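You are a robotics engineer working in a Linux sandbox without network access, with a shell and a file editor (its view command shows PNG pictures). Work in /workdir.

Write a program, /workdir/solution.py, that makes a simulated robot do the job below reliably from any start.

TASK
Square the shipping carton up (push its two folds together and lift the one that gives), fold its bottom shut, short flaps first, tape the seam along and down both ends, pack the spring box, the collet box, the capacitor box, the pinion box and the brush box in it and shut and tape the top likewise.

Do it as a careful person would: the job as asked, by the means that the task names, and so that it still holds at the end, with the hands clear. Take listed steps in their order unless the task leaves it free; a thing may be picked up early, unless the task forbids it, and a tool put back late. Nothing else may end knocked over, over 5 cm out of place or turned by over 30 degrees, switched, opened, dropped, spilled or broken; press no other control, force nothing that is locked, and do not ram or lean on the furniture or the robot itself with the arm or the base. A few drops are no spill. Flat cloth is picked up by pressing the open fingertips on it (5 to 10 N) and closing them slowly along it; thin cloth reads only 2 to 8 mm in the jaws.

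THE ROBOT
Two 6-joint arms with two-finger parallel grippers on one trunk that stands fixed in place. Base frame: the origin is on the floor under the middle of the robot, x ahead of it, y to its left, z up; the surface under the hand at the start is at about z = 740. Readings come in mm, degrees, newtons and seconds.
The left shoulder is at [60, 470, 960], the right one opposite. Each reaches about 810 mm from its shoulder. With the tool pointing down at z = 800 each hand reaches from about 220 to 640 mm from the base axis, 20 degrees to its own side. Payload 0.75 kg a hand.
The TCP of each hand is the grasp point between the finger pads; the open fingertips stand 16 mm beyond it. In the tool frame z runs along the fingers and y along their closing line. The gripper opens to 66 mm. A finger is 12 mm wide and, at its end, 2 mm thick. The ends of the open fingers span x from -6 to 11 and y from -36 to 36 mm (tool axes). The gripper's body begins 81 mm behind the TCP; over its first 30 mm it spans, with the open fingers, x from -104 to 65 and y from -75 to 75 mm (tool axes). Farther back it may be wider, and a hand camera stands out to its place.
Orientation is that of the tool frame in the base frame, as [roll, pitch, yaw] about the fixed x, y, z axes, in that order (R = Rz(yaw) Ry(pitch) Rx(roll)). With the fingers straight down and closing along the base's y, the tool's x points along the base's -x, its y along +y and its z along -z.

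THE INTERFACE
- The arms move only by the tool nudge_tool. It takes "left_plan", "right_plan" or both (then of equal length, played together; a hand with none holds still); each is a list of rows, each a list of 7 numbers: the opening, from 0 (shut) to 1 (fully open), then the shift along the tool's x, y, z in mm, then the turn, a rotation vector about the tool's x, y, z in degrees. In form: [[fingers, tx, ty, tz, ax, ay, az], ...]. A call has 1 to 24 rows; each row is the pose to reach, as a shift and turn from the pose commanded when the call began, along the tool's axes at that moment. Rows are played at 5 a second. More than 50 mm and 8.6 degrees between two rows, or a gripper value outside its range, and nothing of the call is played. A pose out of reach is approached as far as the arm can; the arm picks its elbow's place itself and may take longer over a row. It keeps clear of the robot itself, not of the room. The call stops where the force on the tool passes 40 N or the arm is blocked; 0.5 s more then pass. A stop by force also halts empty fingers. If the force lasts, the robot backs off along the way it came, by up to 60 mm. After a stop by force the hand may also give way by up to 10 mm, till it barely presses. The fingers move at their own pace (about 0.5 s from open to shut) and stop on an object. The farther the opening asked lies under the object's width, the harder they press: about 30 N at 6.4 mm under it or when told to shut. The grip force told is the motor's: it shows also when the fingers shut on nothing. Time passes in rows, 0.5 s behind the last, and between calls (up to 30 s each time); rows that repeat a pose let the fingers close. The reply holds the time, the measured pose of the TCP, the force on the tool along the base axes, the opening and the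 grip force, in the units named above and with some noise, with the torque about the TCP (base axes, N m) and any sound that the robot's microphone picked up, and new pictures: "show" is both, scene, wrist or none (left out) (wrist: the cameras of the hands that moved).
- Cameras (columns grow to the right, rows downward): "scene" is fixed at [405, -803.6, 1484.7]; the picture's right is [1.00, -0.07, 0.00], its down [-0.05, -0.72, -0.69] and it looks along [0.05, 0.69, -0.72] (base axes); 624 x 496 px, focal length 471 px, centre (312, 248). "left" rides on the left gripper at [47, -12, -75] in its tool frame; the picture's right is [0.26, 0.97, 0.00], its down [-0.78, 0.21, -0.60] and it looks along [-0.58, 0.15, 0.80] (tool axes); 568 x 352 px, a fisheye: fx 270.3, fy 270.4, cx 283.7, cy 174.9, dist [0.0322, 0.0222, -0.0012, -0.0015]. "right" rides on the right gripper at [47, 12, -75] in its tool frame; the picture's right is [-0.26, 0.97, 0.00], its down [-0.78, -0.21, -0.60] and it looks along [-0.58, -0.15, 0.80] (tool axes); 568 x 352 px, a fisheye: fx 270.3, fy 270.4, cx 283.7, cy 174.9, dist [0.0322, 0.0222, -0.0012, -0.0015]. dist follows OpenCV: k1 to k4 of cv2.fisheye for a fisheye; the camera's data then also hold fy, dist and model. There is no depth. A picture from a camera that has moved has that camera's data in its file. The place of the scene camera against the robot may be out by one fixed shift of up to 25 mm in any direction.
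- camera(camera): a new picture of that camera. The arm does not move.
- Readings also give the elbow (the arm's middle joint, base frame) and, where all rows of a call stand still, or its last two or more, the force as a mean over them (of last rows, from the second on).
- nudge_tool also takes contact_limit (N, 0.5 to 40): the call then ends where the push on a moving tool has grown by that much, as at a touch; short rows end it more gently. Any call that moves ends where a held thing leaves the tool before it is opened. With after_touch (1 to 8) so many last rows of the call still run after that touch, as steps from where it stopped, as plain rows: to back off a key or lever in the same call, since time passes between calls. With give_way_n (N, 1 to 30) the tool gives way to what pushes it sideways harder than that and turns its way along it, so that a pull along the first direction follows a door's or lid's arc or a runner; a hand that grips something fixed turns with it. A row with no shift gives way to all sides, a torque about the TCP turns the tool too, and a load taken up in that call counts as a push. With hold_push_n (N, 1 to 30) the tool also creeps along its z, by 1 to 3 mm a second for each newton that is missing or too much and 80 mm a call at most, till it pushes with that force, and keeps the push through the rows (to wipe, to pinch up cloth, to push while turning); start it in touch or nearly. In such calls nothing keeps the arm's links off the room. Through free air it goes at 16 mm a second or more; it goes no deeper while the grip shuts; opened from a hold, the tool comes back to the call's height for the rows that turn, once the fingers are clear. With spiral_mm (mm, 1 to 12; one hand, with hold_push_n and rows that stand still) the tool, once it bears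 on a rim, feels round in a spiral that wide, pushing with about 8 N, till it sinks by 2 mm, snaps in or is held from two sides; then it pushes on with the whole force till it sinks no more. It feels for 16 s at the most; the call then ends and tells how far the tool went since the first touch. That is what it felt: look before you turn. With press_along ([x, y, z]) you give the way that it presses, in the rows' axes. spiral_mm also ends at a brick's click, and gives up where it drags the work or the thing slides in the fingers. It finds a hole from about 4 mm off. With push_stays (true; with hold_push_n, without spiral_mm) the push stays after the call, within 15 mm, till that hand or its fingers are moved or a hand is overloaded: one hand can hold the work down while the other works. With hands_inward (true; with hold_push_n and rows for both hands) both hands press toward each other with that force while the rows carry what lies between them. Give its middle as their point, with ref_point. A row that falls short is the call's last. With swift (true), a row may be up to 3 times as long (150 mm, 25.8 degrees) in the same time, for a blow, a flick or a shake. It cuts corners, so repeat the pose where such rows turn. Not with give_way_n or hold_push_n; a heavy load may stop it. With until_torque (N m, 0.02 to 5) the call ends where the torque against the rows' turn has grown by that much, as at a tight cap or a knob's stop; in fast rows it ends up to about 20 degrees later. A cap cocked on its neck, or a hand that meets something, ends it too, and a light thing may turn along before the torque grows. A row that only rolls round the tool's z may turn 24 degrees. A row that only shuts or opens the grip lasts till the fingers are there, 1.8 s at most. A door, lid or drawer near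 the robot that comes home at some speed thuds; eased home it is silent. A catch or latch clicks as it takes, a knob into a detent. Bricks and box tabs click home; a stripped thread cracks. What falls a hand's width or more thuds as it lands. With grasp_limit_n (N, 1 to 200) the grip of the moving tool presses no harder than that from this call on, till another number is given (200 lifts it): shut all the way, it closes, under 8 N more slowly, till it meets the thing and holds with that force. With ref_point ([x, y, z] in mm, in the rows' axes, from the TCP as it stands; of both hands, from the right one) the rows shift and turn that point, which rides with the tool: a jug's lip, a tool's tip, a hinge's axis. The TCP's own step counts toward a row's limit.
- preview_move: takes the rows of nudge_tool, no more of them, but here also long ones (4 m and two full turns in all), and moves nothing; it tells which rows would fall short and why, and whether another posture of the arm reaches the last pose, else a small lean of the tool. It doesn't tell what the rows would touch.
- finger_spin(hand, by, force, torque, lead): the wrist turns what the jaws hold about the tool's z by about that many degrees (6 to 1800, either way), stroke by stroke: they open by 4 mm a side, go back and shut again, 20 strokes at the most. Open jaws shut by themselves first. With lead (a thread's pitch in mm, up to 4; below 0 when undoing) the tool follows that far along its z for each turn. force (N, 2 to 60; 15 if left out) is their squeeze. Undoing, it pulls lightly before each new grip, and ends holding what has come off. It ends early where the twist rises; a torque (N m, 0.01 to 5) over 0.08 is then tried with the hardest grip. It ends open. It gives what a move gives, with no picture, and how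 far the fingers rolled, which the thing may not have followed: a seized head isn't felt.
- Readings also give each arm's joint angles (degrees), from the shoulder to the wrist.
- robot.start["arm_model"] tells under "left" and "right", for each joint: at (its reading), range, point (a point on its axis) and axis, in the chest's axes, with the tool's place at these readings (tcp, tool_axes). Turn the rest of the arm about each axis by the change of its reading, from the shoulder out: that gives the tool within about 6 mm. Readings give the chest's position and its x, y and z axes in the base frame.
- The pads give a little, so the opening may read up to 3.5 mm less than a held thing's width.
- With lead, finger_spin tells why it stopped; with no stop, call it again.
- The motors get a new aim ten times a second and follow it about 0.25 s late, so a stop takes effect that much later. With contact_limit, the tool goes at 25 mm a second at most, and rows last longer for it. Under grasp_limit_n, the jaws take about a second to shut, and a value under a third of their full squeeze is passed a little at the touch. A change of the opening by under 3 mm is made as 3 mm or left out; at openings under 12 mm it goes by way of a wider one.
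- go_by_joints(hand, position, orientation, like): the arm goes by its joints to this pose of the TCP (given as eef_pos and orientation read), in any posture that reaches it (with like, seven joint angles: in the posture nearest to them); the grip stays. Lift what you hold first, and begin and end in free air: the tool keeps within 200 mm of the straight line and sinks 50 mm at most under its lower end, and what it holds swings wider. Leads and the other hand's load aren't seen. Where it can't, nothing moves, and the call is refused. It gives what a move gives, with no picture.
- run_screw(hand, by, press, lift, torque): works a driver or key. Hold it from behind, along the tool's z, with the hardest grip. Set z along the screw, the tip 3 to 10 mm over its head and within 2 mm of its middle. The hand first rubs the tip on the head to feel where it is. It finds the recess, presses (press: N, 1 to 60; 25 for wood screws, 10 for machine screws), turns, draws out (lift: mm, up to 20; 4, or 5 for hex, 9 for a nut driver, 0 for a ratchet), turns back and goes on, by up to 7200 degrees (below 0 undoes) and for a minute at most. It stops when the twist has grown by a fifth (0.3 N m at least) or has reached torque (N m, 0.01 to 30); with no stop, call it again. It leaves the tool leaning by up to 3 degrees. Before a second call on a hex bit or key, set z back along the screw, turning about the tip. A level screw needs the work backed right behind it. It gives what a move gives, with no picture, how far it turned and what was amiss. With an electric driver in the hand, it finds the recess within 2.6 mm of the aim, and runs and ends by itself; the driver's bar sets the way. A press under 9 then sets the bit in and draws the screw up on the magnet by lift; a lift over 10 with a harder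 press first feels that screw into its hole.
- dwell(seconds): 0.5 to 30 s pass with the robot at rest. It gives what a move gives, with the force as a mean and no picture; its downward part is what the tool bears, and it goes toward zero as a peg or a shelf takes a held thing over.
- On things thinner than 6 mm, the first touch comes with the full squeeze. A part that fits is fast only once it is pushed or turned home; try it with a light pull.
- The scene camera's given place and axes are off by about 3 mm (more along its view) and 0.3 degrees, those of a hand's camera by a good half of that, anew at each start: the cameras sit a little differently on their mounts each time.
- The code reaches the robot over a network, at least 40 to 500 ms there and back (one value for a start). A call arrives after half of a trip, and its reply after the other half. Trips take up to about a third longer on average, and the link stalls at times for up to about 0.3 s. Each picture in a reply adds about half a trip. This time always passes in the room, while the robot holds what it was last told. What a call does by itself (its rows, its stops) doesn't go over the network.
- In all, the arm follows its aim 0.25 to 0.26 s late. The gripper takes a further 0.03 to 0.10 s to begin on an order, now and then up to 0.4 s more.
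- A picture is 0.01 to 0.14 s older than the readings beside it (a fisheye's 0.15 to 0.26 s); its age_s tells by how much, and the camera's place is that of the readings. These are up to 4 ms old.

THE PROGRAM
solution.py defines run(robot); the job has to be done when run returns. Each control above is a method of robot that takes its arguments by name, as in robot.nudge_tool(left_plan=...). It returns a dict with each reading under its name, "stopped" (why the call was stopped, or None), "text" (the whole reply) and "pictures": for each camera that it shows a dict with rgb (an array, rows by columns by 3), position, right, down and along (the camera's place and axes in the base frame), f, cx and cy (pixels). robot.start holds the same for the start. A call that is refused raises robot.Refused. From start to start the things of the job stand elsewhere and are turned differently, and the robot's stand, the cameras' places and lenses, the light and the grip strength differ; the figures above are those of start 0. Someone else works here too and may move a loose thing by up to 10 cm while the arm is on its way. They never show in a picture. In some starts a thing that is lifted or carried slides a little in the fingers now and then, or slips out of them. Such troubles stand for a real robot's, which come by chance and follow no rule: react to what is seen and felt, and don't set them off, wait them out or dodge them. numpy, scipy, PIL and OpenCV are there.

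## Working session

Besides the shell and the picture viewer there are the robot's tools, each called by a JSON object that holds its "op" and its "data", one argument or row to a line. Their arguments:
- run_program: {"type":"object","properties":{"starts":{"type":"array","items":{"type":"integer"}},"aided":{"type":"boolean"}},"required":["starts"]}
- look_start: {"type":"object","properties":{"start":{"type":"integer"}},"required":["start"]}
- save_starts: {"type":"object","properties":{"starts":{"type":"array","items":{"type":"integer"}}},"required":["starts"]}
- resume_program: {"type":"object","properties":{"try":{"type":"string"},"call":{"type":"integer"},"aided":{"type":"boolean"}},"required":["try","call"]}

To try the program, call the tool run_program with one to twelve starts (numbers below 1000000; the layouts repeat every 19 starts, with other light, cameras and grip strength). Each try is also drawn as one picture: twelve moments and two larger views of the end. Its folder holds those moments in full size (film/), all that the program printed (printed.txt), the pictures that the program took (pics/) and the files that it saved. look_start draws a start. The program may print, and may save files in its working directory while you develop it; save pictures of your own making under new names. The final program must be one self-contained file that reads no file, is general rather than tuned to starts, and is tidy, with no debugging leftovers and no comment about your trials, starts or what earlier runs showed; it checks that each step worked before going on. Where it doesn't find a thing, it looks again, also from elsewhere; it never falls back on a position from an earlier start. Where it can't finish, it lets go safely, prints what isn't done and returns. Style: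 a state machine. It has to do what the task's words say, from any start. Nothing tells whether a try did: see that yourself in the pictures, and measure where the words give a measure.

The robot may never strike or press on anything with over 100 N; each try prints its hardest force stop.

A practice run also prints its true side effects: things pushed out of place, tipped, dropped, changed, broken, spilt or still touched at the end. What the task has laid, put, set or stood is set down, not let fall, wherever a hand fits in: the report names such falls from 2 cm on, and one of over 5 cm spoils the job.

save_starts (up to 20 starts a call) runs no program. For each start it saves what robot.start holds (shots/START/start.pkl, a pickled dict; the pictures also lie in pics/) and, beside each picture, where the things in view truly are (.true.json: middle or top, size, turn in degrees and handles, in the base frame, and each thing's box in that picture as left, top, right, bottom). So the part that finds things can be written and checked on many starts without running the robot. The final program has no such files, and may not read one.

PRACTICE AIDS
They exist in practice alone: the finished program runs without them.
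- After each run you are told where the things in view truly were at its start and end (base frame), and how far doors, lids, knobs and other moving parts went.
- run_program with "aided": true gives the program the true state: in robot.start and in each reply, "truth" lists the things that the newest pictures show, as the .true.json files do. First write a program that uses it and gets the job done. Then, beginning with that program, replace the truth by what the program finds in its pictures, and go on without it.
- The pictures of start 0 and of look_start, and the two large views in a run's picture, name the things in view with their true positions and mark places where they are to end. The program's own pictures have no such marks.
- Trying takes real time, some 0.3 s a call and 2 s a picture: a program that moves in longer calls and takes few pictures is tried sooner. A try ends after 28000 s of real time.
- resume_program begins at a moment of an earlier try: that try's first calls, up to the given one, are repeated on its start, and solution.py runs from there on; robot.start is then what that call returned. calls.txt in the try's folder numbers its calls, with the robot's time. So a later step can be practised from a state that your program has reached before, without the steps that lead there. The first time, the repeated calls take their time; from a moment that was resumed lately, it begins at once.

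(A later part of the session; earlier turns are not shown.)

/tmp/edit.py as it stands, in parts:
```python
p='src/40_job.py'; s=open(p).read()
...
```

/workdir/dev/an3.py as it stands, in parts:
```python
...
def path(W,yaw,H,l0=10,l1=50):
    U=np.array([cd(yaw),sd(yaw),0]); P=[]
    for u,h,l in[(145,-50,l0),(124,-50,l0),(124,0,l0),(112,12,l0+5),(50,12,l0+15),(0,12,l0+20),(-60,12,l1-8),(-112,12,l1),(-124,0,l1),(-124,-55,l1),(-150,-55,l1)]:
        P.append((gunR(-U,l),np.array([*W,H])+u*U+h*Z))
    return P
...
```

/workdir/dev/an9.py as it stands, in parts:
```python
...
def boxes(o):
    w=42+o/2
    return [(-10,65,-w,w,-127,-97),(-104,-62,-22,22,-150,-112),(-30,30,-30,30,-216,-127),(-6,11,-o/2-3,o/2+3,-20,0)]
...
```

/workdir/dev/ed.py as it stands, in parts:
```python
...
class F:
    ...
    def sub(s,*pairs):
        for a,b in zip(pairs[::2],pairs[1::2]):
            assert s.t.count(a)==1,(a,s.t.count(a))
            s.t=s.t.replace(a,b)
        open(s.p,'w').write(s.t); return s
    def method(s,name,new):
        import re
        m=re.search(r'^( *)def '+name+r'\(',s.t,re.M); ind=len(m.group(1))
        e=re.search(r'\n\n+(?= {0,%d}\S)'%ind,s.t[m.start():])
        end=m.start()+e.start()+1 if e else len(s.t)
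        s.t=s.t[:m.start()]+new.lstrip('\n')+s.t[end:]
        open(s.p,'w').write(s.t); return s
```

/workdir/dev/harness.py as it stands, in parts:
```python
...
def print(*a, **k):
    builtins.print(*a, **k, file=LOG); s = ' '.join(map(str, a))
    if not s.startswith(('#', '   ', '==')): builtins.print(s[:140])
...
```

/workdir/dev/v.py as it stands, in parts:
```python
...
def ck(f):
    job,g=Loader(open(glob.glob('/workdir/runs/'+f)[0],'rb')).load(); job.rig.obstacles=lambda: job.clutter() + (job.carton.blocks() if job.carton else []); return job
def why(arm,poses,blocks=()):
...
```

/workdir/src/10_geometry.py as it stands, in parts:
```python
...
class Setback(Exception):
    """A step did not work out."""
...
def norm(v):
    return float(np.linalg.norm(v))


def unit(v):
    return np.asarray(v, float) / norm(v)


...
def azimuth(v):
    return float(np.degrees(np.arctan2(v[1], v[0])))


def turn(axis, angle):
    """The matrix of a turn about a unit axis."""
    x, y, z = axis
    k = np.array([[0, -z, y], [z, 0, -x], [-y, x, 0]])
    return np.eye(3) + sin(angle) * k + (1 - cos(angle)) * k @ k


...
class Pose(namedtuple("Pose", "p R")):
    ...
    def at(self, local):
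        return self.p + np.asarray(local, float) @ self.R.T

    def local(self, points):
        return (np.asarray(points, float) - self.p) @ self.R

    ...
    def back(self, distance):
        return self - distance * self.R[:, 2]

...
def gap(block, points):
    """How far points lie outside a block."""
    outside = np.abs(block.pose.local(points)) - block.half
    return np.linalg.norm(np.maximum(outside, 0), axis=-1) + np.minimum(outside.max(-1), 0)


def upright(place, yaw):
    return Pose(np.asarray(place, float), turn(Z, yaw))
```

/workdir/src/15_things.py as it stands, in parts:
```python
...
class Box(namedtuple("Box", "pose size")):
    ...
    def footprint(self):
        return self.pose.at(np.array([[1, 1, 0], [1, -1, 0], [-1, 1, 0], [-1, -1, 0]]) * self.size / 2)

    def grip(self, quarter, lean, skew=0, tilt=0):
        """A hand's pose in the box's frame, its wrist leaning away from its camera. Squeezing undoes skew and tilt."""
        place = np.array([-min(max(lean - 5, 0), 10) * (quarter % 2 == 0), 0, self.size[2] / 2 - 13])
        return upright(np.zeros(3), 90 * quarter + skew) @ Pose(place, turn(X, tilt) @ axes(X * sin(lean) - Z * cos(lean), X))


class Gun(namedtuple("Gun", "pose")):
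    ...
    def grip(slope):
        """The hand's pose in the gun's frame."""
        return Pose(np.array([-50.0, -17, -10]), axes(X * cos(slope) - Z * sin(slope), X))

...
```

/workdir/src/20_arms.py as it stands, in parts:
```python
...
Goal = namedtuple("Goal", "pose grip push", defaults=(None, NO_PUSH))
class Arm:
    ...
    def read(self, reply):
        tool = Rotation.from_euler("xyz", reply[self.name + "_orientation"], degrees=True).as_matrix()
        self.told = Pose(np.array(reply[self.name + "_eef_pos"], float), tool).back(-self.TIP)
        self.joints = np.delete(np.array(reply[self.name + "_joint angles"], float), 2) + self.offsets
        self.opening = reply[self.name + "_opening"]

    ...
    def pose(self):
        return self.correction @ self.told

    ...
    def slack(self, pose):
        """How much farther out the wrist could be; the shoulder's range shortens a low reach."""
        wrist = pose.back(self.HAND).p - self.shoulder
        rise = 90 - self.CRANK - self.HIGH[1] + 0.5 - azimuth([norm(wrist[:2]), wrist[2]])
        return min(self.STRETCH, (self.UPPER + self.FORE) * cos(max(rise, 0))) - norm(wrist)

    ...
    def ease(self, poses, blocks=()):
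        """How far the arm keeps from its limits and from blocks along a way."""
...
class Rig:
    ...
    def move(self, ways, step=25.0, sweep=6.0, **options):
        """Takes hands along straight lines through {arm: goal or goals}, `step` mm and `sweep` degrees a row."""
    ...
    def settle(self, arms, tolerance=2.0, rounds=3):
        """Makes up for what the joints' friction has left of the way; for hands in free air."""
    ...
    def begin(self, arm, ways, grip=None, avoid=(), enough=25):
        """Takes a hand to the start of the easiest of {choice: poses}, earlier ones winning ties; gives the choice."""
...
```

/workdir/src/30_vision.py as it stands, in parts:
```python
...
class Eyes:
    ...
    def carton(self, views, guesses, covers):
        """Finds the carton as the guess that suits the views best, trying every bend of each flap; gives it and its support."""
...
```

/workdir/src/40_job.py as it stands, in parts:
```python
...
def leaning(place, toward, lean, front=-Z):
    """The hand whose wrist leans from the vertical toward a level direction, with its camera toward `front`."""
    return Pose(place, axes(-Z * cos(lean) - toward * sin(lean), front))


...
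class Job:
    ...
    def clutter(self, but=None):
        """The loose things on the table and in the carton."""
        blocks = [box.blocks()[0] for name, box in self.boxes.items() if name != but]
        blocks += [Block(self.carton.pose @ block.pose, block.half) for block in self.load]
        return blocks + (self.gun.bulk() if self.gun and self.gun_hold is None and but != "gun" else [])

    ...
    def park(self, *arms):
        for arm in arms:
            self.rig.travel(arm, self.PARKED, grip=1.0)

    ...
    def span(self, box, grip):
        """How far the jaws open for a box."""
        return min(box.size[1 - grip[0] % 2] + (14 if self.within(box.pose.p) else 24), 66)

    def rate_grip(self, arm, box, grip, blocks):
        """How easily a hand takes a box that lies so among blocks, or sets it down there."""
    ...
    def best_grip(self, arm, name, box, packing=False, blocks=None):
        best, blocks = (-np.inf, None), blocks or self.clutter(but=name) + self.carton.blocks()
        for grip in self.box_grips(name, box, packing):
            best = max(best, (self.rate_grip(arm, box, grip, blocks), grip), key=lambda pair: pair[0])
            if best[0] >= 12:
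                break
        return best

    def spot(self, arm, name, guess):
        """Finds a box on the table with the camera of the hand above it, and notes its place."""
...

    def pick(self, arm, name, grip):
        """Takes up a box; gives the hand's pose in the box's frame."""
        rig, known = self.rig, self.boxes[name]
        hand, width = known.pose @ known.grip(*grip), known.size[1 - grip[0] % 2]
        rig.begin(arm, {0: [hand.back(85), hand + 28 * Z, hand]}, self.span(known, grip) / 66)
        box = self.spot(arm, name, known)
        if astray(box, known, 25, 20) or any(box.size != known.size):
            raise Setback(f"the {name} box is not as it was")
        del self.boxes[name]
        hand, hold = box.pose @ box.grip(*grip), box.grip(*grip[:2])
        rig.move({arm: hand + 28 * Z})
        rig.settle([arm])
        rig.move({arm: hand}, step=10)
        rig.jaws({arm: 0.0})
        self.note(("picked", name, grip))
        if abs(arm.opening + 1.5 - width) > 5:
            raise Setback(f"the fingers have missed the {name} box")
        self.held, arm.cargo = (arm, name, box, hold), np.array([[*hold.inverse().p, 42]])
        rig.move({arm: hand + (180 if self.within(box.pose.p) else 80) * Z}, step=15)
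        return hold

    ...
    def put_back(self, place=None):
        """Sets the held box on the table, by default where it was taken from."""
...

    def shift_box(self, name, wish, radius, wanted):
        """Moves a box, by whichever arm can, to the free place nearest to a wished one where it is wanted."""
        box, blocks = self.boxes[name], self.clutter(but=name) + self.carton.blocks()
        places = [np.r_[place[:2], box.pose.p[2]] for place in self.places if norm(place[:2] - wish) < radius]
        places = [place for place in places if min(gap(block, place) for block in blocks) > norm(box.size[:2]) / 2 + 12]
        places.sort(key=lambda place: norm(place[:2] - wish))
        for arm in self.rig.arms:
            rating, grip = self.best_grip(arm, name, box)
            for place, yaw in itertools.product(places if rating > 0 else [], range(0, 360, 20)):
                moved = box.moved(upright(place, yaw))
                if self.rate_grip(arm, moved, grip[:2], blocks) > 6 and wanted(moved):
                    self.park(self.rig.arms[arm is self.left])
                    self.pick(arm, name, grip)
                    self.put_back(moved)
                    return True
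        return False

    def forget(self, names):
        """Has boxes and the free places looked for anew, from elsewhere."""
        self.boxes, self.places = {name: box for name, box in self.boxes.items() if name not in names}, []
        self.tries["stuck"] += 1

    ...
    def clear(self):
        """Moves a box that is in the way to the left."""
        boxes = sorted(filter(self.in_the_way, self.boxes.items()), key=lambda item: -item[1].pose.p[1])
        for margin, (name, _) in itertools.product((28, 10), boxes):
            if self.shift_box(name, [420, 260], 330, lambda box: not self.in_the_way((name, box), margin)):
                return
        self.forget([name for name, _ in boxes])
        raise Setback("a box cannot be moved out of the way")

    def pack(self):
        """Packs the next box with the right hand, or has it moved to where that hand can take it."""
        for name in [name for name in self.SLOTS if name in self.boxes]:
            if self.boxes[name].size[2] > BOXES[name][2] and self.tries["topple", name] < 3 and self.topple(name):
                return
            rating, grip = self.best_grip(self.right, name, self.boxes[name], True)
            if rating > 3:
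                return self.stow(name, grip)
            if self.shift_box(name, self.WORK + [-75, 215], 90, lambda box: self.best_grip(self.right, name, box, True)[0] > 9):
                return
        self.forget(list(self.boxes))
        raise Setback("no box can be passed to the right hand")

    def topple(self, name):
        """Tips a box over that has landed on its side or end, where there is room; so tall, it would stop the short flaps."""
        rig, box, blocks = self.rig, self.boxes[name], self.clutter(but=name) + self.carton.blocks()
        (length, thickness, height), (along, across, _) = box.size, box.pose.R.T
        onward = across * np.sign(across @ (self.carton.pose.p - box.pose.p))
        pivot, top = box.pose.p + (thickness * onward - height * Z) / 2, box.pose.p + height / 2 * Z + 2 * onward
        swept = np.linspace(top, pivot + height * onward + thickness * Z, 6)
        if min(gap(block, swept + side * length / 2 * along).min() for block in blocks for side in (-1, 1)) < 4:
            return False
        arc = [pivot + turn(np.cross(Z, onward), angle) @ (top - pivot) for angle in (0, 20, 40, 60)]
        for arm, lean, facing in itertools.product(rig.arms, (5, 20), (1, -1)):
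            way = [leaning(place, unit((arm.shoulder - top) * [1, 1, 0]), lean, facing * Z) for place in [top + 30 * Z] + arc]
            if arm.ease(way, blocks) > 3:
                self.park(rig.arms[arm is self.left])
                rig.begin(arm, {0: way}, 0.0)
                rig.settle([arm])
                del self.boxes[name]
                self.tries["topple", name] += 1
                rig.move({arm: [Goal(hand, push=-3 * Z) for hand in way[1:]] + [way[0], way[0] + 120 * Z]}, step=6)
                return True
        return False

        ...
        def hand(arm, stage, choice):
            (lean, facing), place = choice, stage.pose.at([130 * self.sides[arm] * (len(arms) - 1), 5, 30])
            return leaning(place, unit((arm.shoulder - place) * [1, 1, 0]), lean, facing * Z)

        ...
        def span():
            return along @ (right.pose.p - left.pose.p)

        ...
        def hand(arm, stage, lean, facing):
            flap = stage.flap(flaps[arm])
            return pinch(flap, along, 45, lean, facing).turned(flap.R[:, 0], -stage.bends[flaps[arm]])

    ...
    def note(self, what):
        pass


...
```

View /tmp/m.png

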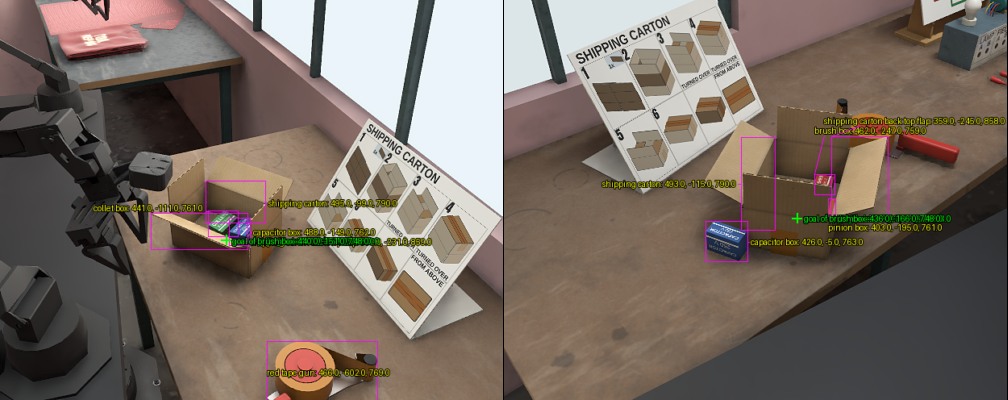

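```bash
cd /workdir; sed -n 292,335p src/40_job.py; sed -n 96,151p src/20_arms.py; sed -n 4,32p src/40_job.py; ls runs/123_start2037/ck_* | tail -4;  ls runs/123_start2042/ck_* | tail -22 | tr '\n' ' '
```

```text
    # ---- the boxes

    # In the order of packing: along, across, the hand's lean and heading. The tall boxes keep out of the short flaps' way.
    SLOTS = {"spring": (-69, -32, 19, 180), "collet": (-30, 35, -11, 270), "capacitor": (31, 36, -11, 270),
             "pinion": (0, -45, 10, 270), "brush": (70, -32, 19, 0)}

    def box_grips(self, name, box, packing):
        """The grips that fit a box, the plainer ones first; to pack it, the hand has to lean clear of the short flaps."""
        quarters = [q for q in (0, 2, 1, 3) if box.size[1 - q % 2] <= (box.size[1] if packing else 56)]
        if packing:
            return [(quarter, self.SLOTS[name][2]) for quarter in quarters]
        grips = [*itertools.product(quarters, (0, 12, -12, 24, -24, 35, -35), (0, 12, -12), [0]),
                 *itertools.product(quarters, (0, 12, -12), [0], (8, -8, 16, -16))]
        return sorted(grips, key=lambda grip: np.abs(grip[1:]) @ [1, 2, 4] + 3 * box.size[1 - grip[0] % 2])

    def span(self, box, grip):
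        """How far the jaws open for a box."""
        return min(box.size[1 - grip[0] % 2] + (14 if self.within(box.pose.p) else 24), 66)

    def rate_grip(self, arm, box, grip, blocks):
        """How easily a hand takes a box that lies so among blocks, or sets it down there."""
        hand = box.pose @ box.grip(*grip)
        reach = 3 + 0.7 * arm.slack(hand)
        if reach < 0:
            return reach
        spread = self.span(box, grip) / 2
        fingers = hand.at([[x * (6 + 0.4 * back), y * (spread + 3 + 0.3 * back), -back]
                           for x in (-1, 0, 1) for y in (-1, 1) for back in (0, 15, 30, 60)])
        room = 3 * min(gap(block, fingers).min() for block in blocks)
        return room if room < 0 else min(reach, room, arm.ease([hand + 70 * Z, hand], blocks), 12)

    def best_grip(self, arm, name, box, packing=False, blocks=None):
        best, blocks = (-np.inf, None), blocks or self.clutter(but=name) + self.carton.blocks()
        for grip in self.box_grips(name, box, packing):
            best = max(best, (self.rate_grip(arm, box, grip, blocks), grip), key=lambda pair: pair[0])
            if best[0] >= 12:
                break
        return best

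    def spot(self, arm, name, guess):
        """Finds a box on the table with the camera of the hand above it, and notes its place."""
        self.boxes.pop(name, None)
        views, covers = self.eyes.views(arm.name), self.rig.obstacles()
        found = self.eyes.locate(views, name, guess, covers, 42)
    def slack(self, pose):
        """How much farther out the wrist could be; the shoulder's range shortens a low reach."""
        wrist = pose.back(self.HAND).p - self.shoulder
        rise = 90 - self.CRANK - self.HIGH[1] + 0.5 - azimuth([norm(wrist[:2]), wrist[2]])
        return min(self.STRETCH, (self.UPPER + self.FORE) * cos(max(rise, 0))) - norm(wrist)

    def posture(self, pose):
        """The joint angles for a pose, with the wrist bent forward, whatever the joints' ranges."""
        wrist = pose.back(self.HAND).p - self.shoulder
        span = min(norm(wrist), self.UPPER + self.FORE - 0.5)
        rise = np.degrees(np.arccos((self.UPPER ** 2 + span ** 2 - self.FORE ** 2) / (2 * self.UPPER * span)))
        knee = np.degrees(np.arccos((self.UPPER ** 2 + self.FORE ** 2 - span ** 2) / (2 * self.UPPER * self.FORE)))
        arm = [azimuth(wrist), azimuth([wrist[2], norm(wrist[:2])]) - rise - self.CRANK, 180 - knee + self.CRANK]
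        m = (turn(Z, arm[0]) @ turn(Y, arm[1] + arm[2] - 90)).T @ pose.R @ turn(Y, -90)
        twist, roll = azimuth([-m[2, 0], m[1, 0]]), azimuth([m[0, 2], m[0, 1]])
        bend = np.degrees(np.arccos(np.clip(m[0, 0], -1, 1)))
        return np.array(arm + [twist, bend, roll]) * self.signs

    def margin(self, joints):
        return float(min((joints - self.offsets - self.LOW).min(), (self.HIGH + self.offsets - joints).min()))

    def within_reach(self, pose):
        """The pose, leant toward the shoulder as far as the arm's length demands."""
        axis = np.cross(pose.R[:, 2], pose.p - self.shoulder)
        for lean in range(70):
            leant = pose.turned(unit(axis), lean) if lean else pose
            if self.slack(leant) >= 0:
                return leant
        raise Unreachable(f"the {self.name} arm is too short")

    def solve(self, pose):
        """The joint angles that come nearest to a pose."""
        joints = self.posture(self.within_reach(pose))
        if self.margin(joints) < -12:
            raise Unreachable(f"the {self.name} arm's joints end before {np.round(joints)}")
        return np.clip(joints, self.LOW + self.offsets, self.HIGH + self.offsets)

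    def room(self, poses, blocks):
        """How far the hand's body keeps from blocks."""
        centres = np.array([pose.at(self.BODY_BALLS[:, :3]) for pose in poses])
        return min((gap(block, centres) - self.BODY_BALLS[:, 3]).min() for block in blocks)

    def ease(self, poses, blocks=()):
        """How far the arm keeps from its limits and from blocks along a way."""
        way = poses[:1]
        for pose in poses[1:]:
            count = int(max(way[-1].angle_to(pose) / 12, norm(pose.p - way[-1].p) / 50)) + 1
            way += [way[-1].toward(pose, (i + 1) / count) for i in range(count)]
        spare = min(10 + min(self.slack(pose) for pose in way) / 3, 2 * self.room(way, [self.BENCH, self.TABLE_TOP, *blocks]))
        try:
            joints = np.array([self.posture(self.within_reach(pose)) for pose in way])
        except Unreachable:
            return -np.inf
        jump = np.abs(np.diff(joints, axis=0)).max(initial=0)
        return min(spare, min(map(self.margin, joints)) + 8, joints[:, 4].min() - 10, (70 - jump) / 1.5)


def pinch(flap, along, height, lean, facing):
    """The hand that takes a flap by its faces, leaning in the flap's plane."""
    return flap @ Pose(np.array([along, 0, height]), axes(-Z * cos(lean) - X * sin(lean), facing * X))


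def leaning(place, toward, lean, front=-Z):
    """The hand whose wrist leans from the vertical toward a level direction, with its camera toward `front`."""
    return Pose(place, axes(-Z * cos(lean) - toward * sin(lean), front))


def peering(place, target, roll=0.0):
    """The hand whose camera looks at a target from a place."""
    sight = unit(np.subtract(target, place))
    attitude = axes(sight, -sight * [1, 1, 0]) @ turn(Z, roll) @ turn(Y, 22)
    return Pose(place + attitude @ [-47, 0, 91], attitude)


def astray(thing, other, distance, angle):
    return norm(thing.pose.p - other.pose.p) > distance or thing.pose.angle_to(other.pose) > angle


class Job:
    """The state machine. A state does one step; `decide` names the next from what has been seen and felt since."""

    WORK, WORK_YAW = np.array([445.0, -160.0]), -45.0
    PARKED = np.array([-25, -45, 120, 0, 85, 0.0])
    TRIES = {"clear": 14, "pack": 12, "seek": 8, "place": 7, "slide": 7}

runs/123_start2037/ck_0888_pack.pkl
runs/123_start2037/ck_0892_seek.pkl
runs/123_start2037/ck_0901_pack.pkl
runs/123_start2037/ck_0905_seek.pkl
runs/123_start2042/ck_0780_seek.pkl runs/123_start2042/ck_0802_seek.pkl runs/123_start2042/ck_0810_pack.pkl runs/123_start2042/ck_0813_seek.pkl runs/123_start2042/ck_0821_pack.pkl runs/123_start2042/ck_0824_seek.pkl runs/123_start2042/ck_0832_pack.pkl runs/123_start2042/ck_0835_seek.pkl runs/123_start2042/ck_0843_pack.pkl runs/123_start2042/ck_0846_seek.pkl runs/123_start2042/ck_0868_seek.pkl runs/123_start2042/ck_0876_pack.pkl runs/123_start2042/ck_0879_seek.pkl runs/123_start2042/ck_0887_pack.pkl runs/123_start2042/ck_0890_seek.pkl runs/123_start2042/ck_0898_pack.pkl runs/123_start2042/ck_0901_seek.pkl runs/123_start2042/ck_0909_pack.pkl runs/123_start2042/ck_0912_seek.pkl runs/123_start2042/ck_0934_seek.pkl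 runs/123_start2042/ck_0942_pack.pkl runs/123_start2042/ck_0945_seek.pkl 
```

```bash
cd /workdir; cat > /tmp/a.py <<'E'
exec(open('/workdir/dev/v.py').read())
for f,name in (('123_start2037/ck_0901_pack.pkl','spring'),('123_start2042/ck_0942_pack.pkl','capacitor'),('123_start2042/ck_0643_pack.pkl','capacitor')):
    J=ck(f); box=J.boxes[name]; print(f,box.pose.p,azimuth(box.pose.R[:,0]),box.size,'local',J.carton.pose.local(box.pose.p),J.carton.bends)
    blocks=J.clutter(but=name)+J.carton.blocks()
    for arm in J.rig.arms:
        print(arm.name,J.best_grip(arm,name,box),J.best_grip(arm,name,box,True))
        g=J.best_grip(arm,name,box)[1]; hand=box.pose@box.grip(*g)
        print('   ',why(arm,[hand+70*Z,hand],blocks))
E
python /tmp/a.py; grep -n -B12 -A6 "missed the spring" runs/123_start2037/log.txt | cut -c1-140; sed -n '/    def free_places/,/^$/p' src/30_vision.py
```

```text
123_start2037/ck_0901_pack.pkl [596.3  59.9 753. ] 41.685935783137744 [60. 40. 26.] local [-57.7 256.4 -37.5] (np.float64(0.5064603865281843), np.float64(-52.80073727161588), np.float64(1.59989710250241), np.float64(-57.59112975126712), np.float64(90.0), np.float64(90.0), np.float64(90.0), np.float64(90.0))
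left (np.float64(-11.26665310228701), (0, 12, 0, -16)) (np.float64(-49.649510666033414), (0, 19))
    ease -26 slack -20 room -13 margin 1 lo [ 41.  65.  28. -12.  51. -94.] hi [ 41.  67.  38. -11.  65. -91.]
right (np.float64(-19.425524993091813), (0, 35, 0, 0)) (np.float64(-52.273691963608016), (0, 19))
    ease -48 slack -32 room -24 margin -4 lo [  45.   67.   31.  -28.    2. -175.] hi [  46.   68.   52.   -3.   39. -149.]
123_start2042/ck_0942_pack.pkl [437.9 -11.  756. ] 32.68566008760606 [66. 46. 32.] local [-122.6  102.9  -34.5] (np.float64(1.8452999402286787), np.float64(-66.16120000621957), np.float64(-3.211720397755353), np.float64(-59.00046498752784), np.float64(90.0), np.float64(90.0), np.float64(90.0), np.float64(90.0))
left (np.float64(-0.43995171531685173), (0, 0, 0, -16)) (np.float64(-6.993990428265885), (2, -11))
    ease -0 slack 42 room -0 margin 13 lo [ 51.  48.  57.   2.  50. -97.] hi [ 51.  54.  59.   2.  59. -97.]
right (np.float64(-0.6075608755300992), (2, -24, -12, 0)) (np.float64(-23.73843889586352), (0, -11))
    ease -46 slack 73 room -23 margin 19 lo [ 55.  42.  71. -21.  40.  45.] hi [ 55.  49.  73. -18.  48.  49.]
123_start2042/ck_0643_pack.pkl [395.8  34.7 763. ] 33.37269503368676 [66. 32. 46.] local [-175.9  102.9  -27.5] (np.float64(1.4540465197407888), np.float64(-66.92523546312228), np.float64(-3.1046456997559044), np.float64(-59.42244958266945), np.float64(90.0), np.float64(90.0), np.float64(90.0), np.float64(90.0))
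left (12, (0, 0, 12, 0)) (np.float64(4.752531254122189), (0, -11))
    ease 17 slack 42 room 8 margin 16 lo [ 52.  46.  57.  -0.  68. -82.] hi [ 52.  52.  60.  -0.  77. -82.]
right (12, (0, 35, -12, 0)) (np.float64(-29.7380029807073), (0, -11))
    ease 26 slack 89 room 13 margin 22 lo [  65.   39.   78.  -43.   36. -113.] hi [  65.   46.   79.  -36.   42. -105.]
27-   locate pin 0.90 d[-1  2  0] y0 
28-#102 ('picked', 'pinion', (0, 0, 0, 0)) l[-1  2 -4]o50 
29-#106 ('down', 'pinion') l[-1  3 -2]o50  box[-431   14   86] y5 t1
30-   locate pin 0.90 d[-2  3  0] y-0 
31-== #112 t=293 r=161 slide
32-   locate 0.98 d[-1  0  0] y-0 w0 b0/0/0/0  C[ 471 -273  747] y-95 t0 w2 b-0/0/0/0 
33-#119 [(10, -1)] r[-4 -3 -2]o66 C[ 472 -273  747] y-95 t0 w2 b-0/0/0/0
34-#120 dragged r[-2  0 -2]o66 C[ 455 -179  747] y-95 t0 w2 b-0/0/0/0
35-   carton 0.99 d[-1  1  0] y-0 w0 b0/-0/0/-0  C[ 454 -178  747] y-95 t0 w2 b-0/0/0/0 
36-== #126 t=322 r=179 clear
37-   locate spr 0.91 d[1 0 0] y0 
38-#136 ('picked', 'spring', (0, 0, 0, -8)) l[-3  2 -4]o0 C[ 454 -178  747] y-95 t0 w2 b0/0/0/0
39:clear: the fingers have missed the spring box
40-== #142 t=364 r=193 seek
41-   find spr 0.95 d[1 3 0] y0 
42-== #150 t=380 r=201 clear
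43-clear: a box cannot be moved out of the way
44-== #153 t=394 r=205 seek
45-   find spr 0.97 d[1 2 0] y-1 
    def free_places(self, views, covers):
        """Places for a box: well inside the table's front and left edges, and clear of what is neither table nor known."""
        grid = np.mgrid[150:680:5, -450:600:5, TABLE:TABLE + 1].transpose(3, 1, 2, 0)[0]
        points, covers = grid.reshape(-1, 3), [Block(block.pose, block.half + 6) for block in covers]
        votes, steps, options = np.full(len(points), -0.05), np.arange(-800, 900, 5), []
        for view in views:
            pixels = view.project(points)
            bare = cast(covers, view.pose.p, view.rays(pixels))[0] > 1e5
            votes += (view.at(view.tint("table"), pixels) - 0.5) * view.shows(pixels) * bare
        for yaw in range(-24, 25, 2):
            outward = (points @ turn(Z, yaw))[:, :2] * [-1, 1]
            totals = np.histogram2d(*outward.T, steps, weights=votes * (points[:, 0] < 600))[0].cumsum(0).cumsum(1)
            corner = steps[1:][list(np.unravel_index(totals.argmax(), totals.shape))]
            options.append((totals.max(), (corner - outward).min(1).reshape(grid.shape[:2])))
        depth = max(options, key=lambda option: option[0])[1]
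        unknown = ndimage.binary_opening((votes.reshape(depth.shape) < -0.25) & (depth > 15), np.ones((5, 5)))
        free = (depth > 42) & ~ndimage.binary_dilation(unknown, np.hypot(*np.mgrid[-70:71:5, -70:71:5]) <= 70)
        return grid[::3, ::3][free[::3, ::3] & (grid[::3, ::3, 0] < 600)]
```

```bash
cd /workdir; cat dev/ed.py; python - <<'E'
import sys; sys.path.insert(0,'/workdir/dev'); from ed import F
f=F('40')
f.sub('''        spread = self.span(box, grip) / 2
        fingers = hand.at([[x * (6 + 0.4 * back), y * (spread + 3 + 0.3 * back), -back]
                           for x in (-1, 0, 1) for y in (-1, 1) for back in (0, 15, 30, 60)])
        room = 3 * min(gap(block, fingers).min() for block in blocks)
''','''        room = 3 * finger_room(hand, self.span(box, grip), blocks)
''','''def astray(thing''','''def finger_room(hand, opening, blocks):
    """How far a hand's fingers keep from blocks."""
    fingers = hand.at([[x * (6 + 0.4 * back), y * (opening / 2 + 3 + 0.3 * back), -back]
                       for x in (-1, 0, 1) for y in (-1, 1) for back in (0, 15, 30, 60)])
    return min(gap(block, fingers).min() for block in blocks)


def astray(thing''',
'''        box = self.spot(arm, name, known)
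        if astray(box, known, 25, 20) or any(box.size != known.size):
            raise Setback(f"the {name} box is not as it was")
        del self.boxes[name]
''','''        box = self.claim(arm, name)
''',
'''    def pick(self, arm, name, grip):''','''    def claim(self, arm, name):
        """Looks whether a box still lies as it did, just before the hand touches it; from then on its place is not known."""
        known = self.boxes[name]
        box = self.spot(arm, name, known)
        if astray(box, known, 25, 20) or any(box.size != known.size):
            raise Setback(f"the {name} box is not as it was")
        return self.boxes.pop(name)

    def pick(self, arm, name, grip):''')
f.method('shift_box','''    def places_for(self, name, centre, radius, wish):
        """The free places for a box within a circle, the nearest to a wished one first."""
        box, blocks = self.boxes[name], self.around(name)
        places = [np.r_[place[:2], box.pose.p[2]] for place in self.places if norm(place[:2] - centre) < radius]
        places = [place for place in places if min(gap(block, place) for block in blocks) > norm(box.size[:2]) / 2 + 12]
        return sorted(places, key=lambda place: norm(place[:2] - wish))

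    def shift_box(self, name, wish, radius, wanted):
        """Moves a box, by whichever arm can, to the free place nearest to a wished one where it is wanted."""
        box, blocks, places = self.boxes[name], self.around(name), self.places_for(name, wish, radius, wish)
        for arm in self.rig.arms:
            rating, grip = self.best_grip(arm, name, box)
            for place, yaw in itertools.product(places if rating > 0 else [], range(0, 360, 20)):
                moved = box.moved(upright(place, yaw))
                if self.rate_grip(arm, moved, grip[:2], blocks) > 6 and wanted(moved):
                    self.park(self.rig.arms[arm is self.left])
                    self.pick(arm, name, grip)
                    self.put_back(moved)
                    return True
        return False

    def drag_box(self, name, path, force):
        """Presses the shut fingertips on a box's top and takes them along a path, if an arm can."""
        rig, known, blocks = self.rig, self.boxes[name], self.around(name)
        for lean, swing, arm, facing in itertools.product((5, 20, 35, 50), (0, 40, -40, 80, -80), rig.arms, (1, -1)):
            toward = turn(Z, swing) @ unit((arm.shoulder - path[0]) * [1, 1, 0])
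            way = [leaning(place, toward, lean, facing * Z) for place in path]
            way = [way[0].back(85), way[0].back(25), *way, way[-1].back(85)]
            if all(arm.slack(hand) > 0 and finger_room(hand, 0, blocks) > 2 for hand in way) and arm.ease(way, blocks) > 3:
                self.park(rig.arms[arm is self.left])
                rig.begin(arm, {0: way}, 0.5)
                shift = self.claim(arm, name).pose.p - known.pose.p
                rig.move({arm: Goal(way[1] + shift, 0.0)})
                rig.settle([arm])
                rig.move({arm: [Goal(hand + shift, push=-force * Z) for hand in way[2:-1]] + [way[-1] + shift]}, step=6)
                self.note(("dragged", name, lean, swing))
                return True
        return False

    def rake(self, names, wish):
        """Drags a box that no grip fits toward a wished place; else has the boxes and the free places looked for anew."""
        for name, box in [(name, self.boxes[name]) for name in names]:
            if all(self.best_grip(arm, name, box)[0] <= 0 for arm in self.rig.arms):
                top, blocks = box.pose.p + box.size[2] / 2 * Z, self.around(name)
                for shift in np.reshape(self.places_for(name, box.pose.p[:2], 100, wish), (-1, 3)) - box.pose.p:
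                    gaps = [min(gap(block, box.outline() + share * shift).min() for block in blocks) for share in self.SHARES]
                    if norm(shift) > 40 and min(gaps) > min(gaps[0] - 1, 4) and self.drag_box(name, [top, top + shift], 6):
                        return
        self.boxes, self.places = {name: box for name, box in self.boxes.items() if name not in names}, []
        self.tries["stuck"] += 1
        raise Setback("a box cannot be moved")
''')
f.method('forget','')
f.method('topple','''    def topple(self, name):
        """Tips a box over that has landed on its side or end, where there is room; so tall, it would stop the short flaps."""
        box, blocks = self.boxes[name], self.around(name)
        (length, thickness, height), (along, across, _) = box.size, box.pose.R.T
        onward = across * np.sign(across @ (self.carton.pose.p - box.pose.p))
        pivot, top = box.pose.p + (thickness * onward - height * Z) / 2, box.pose.p + (height * Z + thickness / 2 * onward) / 2
        swept = np.linspace(top, pivot + height * onward + thickness * Z, 6)
        if min(gap(block, swept + side * length / 2 * along).min() for block in blocks for side in (-1, 1)) < 4:
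            return False
        arc = [pivot + turn(np.cross(Z, onward), angle) @ (top - pivot) for angle in (0, 20, 40, 60)]
        tipped = self.drag_box(name, arc, 3)
        self.tries["topple", name] += tipped
        return tipped
''')
f.sub('''        self.forget([name for name, _ in boxes])
        raise Setback("a box cannot be moved out of the way")
''','''        self.rake([name for name, _ in boxes], self.ASIDE)
''','''        self.forget(list(self.boxes))
        raise Setback("no box can be passed to the right hand")
''','''        self.rake(list(self.boxes), self.RELAY)
''','self.shift_box(name, [420, 260], 330,','self.shift_box(name, self.ASIDE, 330,',
'self.shift_box(name, self.WORK + [-75, 215], 90,','self.shift_box(name, self.RELAY, 90,',
'''    def box_grips(self''','''    # Where boxes are put out of the way, and where the left hand sets them down for the right one.
    ASIDE, RELAY = np.array([420.0, 260.0]), WORK + [-75, 215]

    def around(self, name):
        """What a box and the hand that takes it may run into."""
        return self.clutter(but=name) + self.carton.blocks()

    def box_grips(self''','blocks or self.clutter(but=name) + self.carton.blocks()','blocks or self.around(name)',
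'''                    gaps = [min(gap(block, box.outline() + share * shift).min() for block in blocks) for share in self.SHARES]
                    if norm(shift) > 40 and min(gaps) > min(gaps[0] - 1, 4) and self.drag_box(name, [top, top + shift], 6):
''','''                    stages = np.linspace(box.footprint(), box.footprint() + shift, 12)
                    gaps = np.min([gap(block, stages) for block in blocks], axis=(0, 2))
                    if norm(shift) > 40 and gaps.min() > min(gaps[0] - 1, 4) and self.drag_box(name, [top, top + shift], 6):
''')
E
grep -n -A8 "^def gap" src/10_geometry.py; sed -n '/    def begin(self/,$p' src/20_arms.py; grep -n "forget" src/*.py dev/harness.py; grep -n -B3 -A3 "def in_the_way" src/40_job.py
```

```text
"""helpers for scripted edits"""
class F:
    def __init__(s,name):
        import glob; s.p=glob.glob(f'/workdir/src/{name}*.py')[0] if name[0].isdigit() else name; s.t=open(s.p).read()
    def sub(s,*pairs):
        for a,b in zip(pairs[::2],pairs[1::2]):
            assert s.t.count(a)==1,(a,s.t.count(a))
            s.t=s.t.replace(a,b)
        open(s.p,'w').write(s.t); return s
    def method(s,name,new):
        import re
        m=re.search(r'^( *)def '+name+r'\(',s.t,re.M); ind=len(m.group(1))
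        e=re.search(r'\n\n+(?= {0,%d}\S)'%ind,s.t[m.start():])
        end=m.start()+e.start()+1 if e else len(s.t)
        s.t=s.t[:m.start()]+new.lstrip('\n')+s.t[end:]
        open(s.p,'w').write(s.t); return s
126:def gap(block, points):
127-    """How far points lie outside a block."""
128-    outside = np.abs(block.pose.local(points)) - block.half
129-    return np.linalg.norm(np.maximum(outside, 0), axis=-1) + np.minimum(outside.max(-1), 0)
130-
131-
132-def upright(place, yaw):
133-    return Pose(np.asarray(place, float), turn(Z, yaw))
    def begin(self, arm, ways, grip=None, avoid=(), enough=25):
        """Takes a hand to the start of the easiest of {choice: poses}, earlier ones winning ties; gives the choice."""
        rated = {choice: arm.ease(poses, avoid) for choice, poses in ways.items()}
        choice = max(rated, key=lambda c: min(rated[c], enough))
        if rated[choice] < -8:
            raise Unreachable(f"the {arm.name} arm finds no way to do that there")
        self.travel(arm, ways[choice][0], grip)
        return choice
456-        raise Setback("a box cannot be moved")
457-
458-
459:    def in_the_way(self, item, margin=0):
460-        """Whether a box lies where the carton or a hand needs room, or could not be fetched later."""
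461-        (name, box), flat = item, self.at_opening()
462-        opened = Carton(upright([*self.WORK, TABLE + Carton.ON_BOTTOM], self.WORK_YAW), 90.0, (0, -55, 0, -55) + (90,) * 4)
```

```bash
cd /workdir; ls; wc -l src/*; grep -n "def " src/40_job.py
```

```text
__pycache__
dev
keep
old
pics
runs
shots
solution.py
src
start0
view
   133 src/10_geometry.py
   131 src/15_things.py
   362 src/20_arms.py
   481 src/30_vision.py
  1082 src/40_job.py
  2189 total
5:def pinch(flap, along, height, lean, facing):
10:def leaning(place, toward, lean, front=-Z):
15:def peering(place, target, roll=0.0):
22:def finger_room(hand, opening, blocks):
29:def astray(thing, other, distance, angle):
40:    def __init__(self, robot):
52:    def run(self):
70:    def decide(self):
84:    def next_step(self):
111:    def retreat(self):
133:    def give_up(self, name):
142:    def clutter(self, but=None):
148:    def missing(self):
151:    def within(self, place):
156:    def covers(self):
160:    def park(self, *arms):
164:    def at_work(self, yaw=WORK_YAW):
169:    def at_opening(self):
178:    def at_turning(self):
192:    def peer(self, arm, place, target, roll=0.0):
195:    def survey(self):
217:    def seek(self):
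243:    def look_inside(self, name):
258:    def inspect(self):
263:            def hiding(place):
275:    def confirm(self, *arms):
287:    def expect(self, *outcomes):
291:    def done(self):
295:    def feel_flap(self, *arms):
308:    def around(self, name):
312:    def box_grips(self, name, box, packing):
321:    def span(self, box, grip):
325:    def rate_grip(self, arm, box, grip, blocks):
334:    def best_grip(self, arm, name, box, packing=False, blocks=None):
342:    def spot(self, arm, name, guess):
356:    def claim(self, arm, name):
364:    def pick(self, arm, name, grip):
382:    def set_down(self, hand, height):
395:    def put_back(self, place=None):
405:    def places_for(self, name, centre, radius, wish):
412:    def shift_box(self, name, wish, radius, wanted):
426:    def drag_box(self, name, path, force):
444:    def rake(self, names, wish):
459:    def in_the_way(self, item, margin=0):
470:    def clear(self):
478:    def pack(self):
490:    def topple(self, name):
504:    def stow(self, name, grip):
526:    def slide(self):
532:        def hand(arm, stage, choice):
536:        def way(arm, choice):
556:    def open_up(self):
563:        def nail(arm, place):
568:        def squeeze(poses, force, weight):
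572:        def span():
595:        def cage(angle, force, lean=30, opening=24, weight=0):
600:        def stop(force):
626:    def place(self):
634:    def carry(self, target):
666:    def square_up(self):
675:        def hand(arm, stage, lean, facing):
679:        def goals(stages, force=0.0):
684:        def way(arm, choice):
712:    def crease_short(self):
717:        def hand(bend, along, lean, facing):
739:    def fold_short(self):
745:        def finger(arm, bend, radius, force):
763:    def long_finger(self, arm, bend, radius, force, slant, face=1):
779:    def push_long(self, face, final):
791:        def beside(arm, slant):
795:        def pushing(arm, bend):
804:        def release(arm):
810:        def way(arm, slant):
829:    def splay(self):
833:    def fold_long(self):
837:    def shove(self, target):
841:        def hand(arm, stage, choice, away=0.0):
847:        def way(arm, choice):
863:    def swing(self):
867:    def turn_over(self):
875:        def hand(arm, stage, choice, away=0.0):
882:        def way(arm, choice):
886:        def goals(stages, force, away=0.0):
909:    def hold_gun(self, hold):
918:    def gun_misplaced(self):
921:    def spot_gun(self, guess):
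926:    def take_gun(self):
950:    def roller(self, place, lean, push=NO_PUSH):
957:    def land(self, place, normal, lean, force):
974:    def stroke(self, start, end, normal, lean, overrun=0):
1000:    def hold_lid(self, way, force):
1007:    def tape(self):
1049:    def put_gun(self):
1064:    def check_tape(self):
1077:    def note(self, what):
1081:def run(robot):
```

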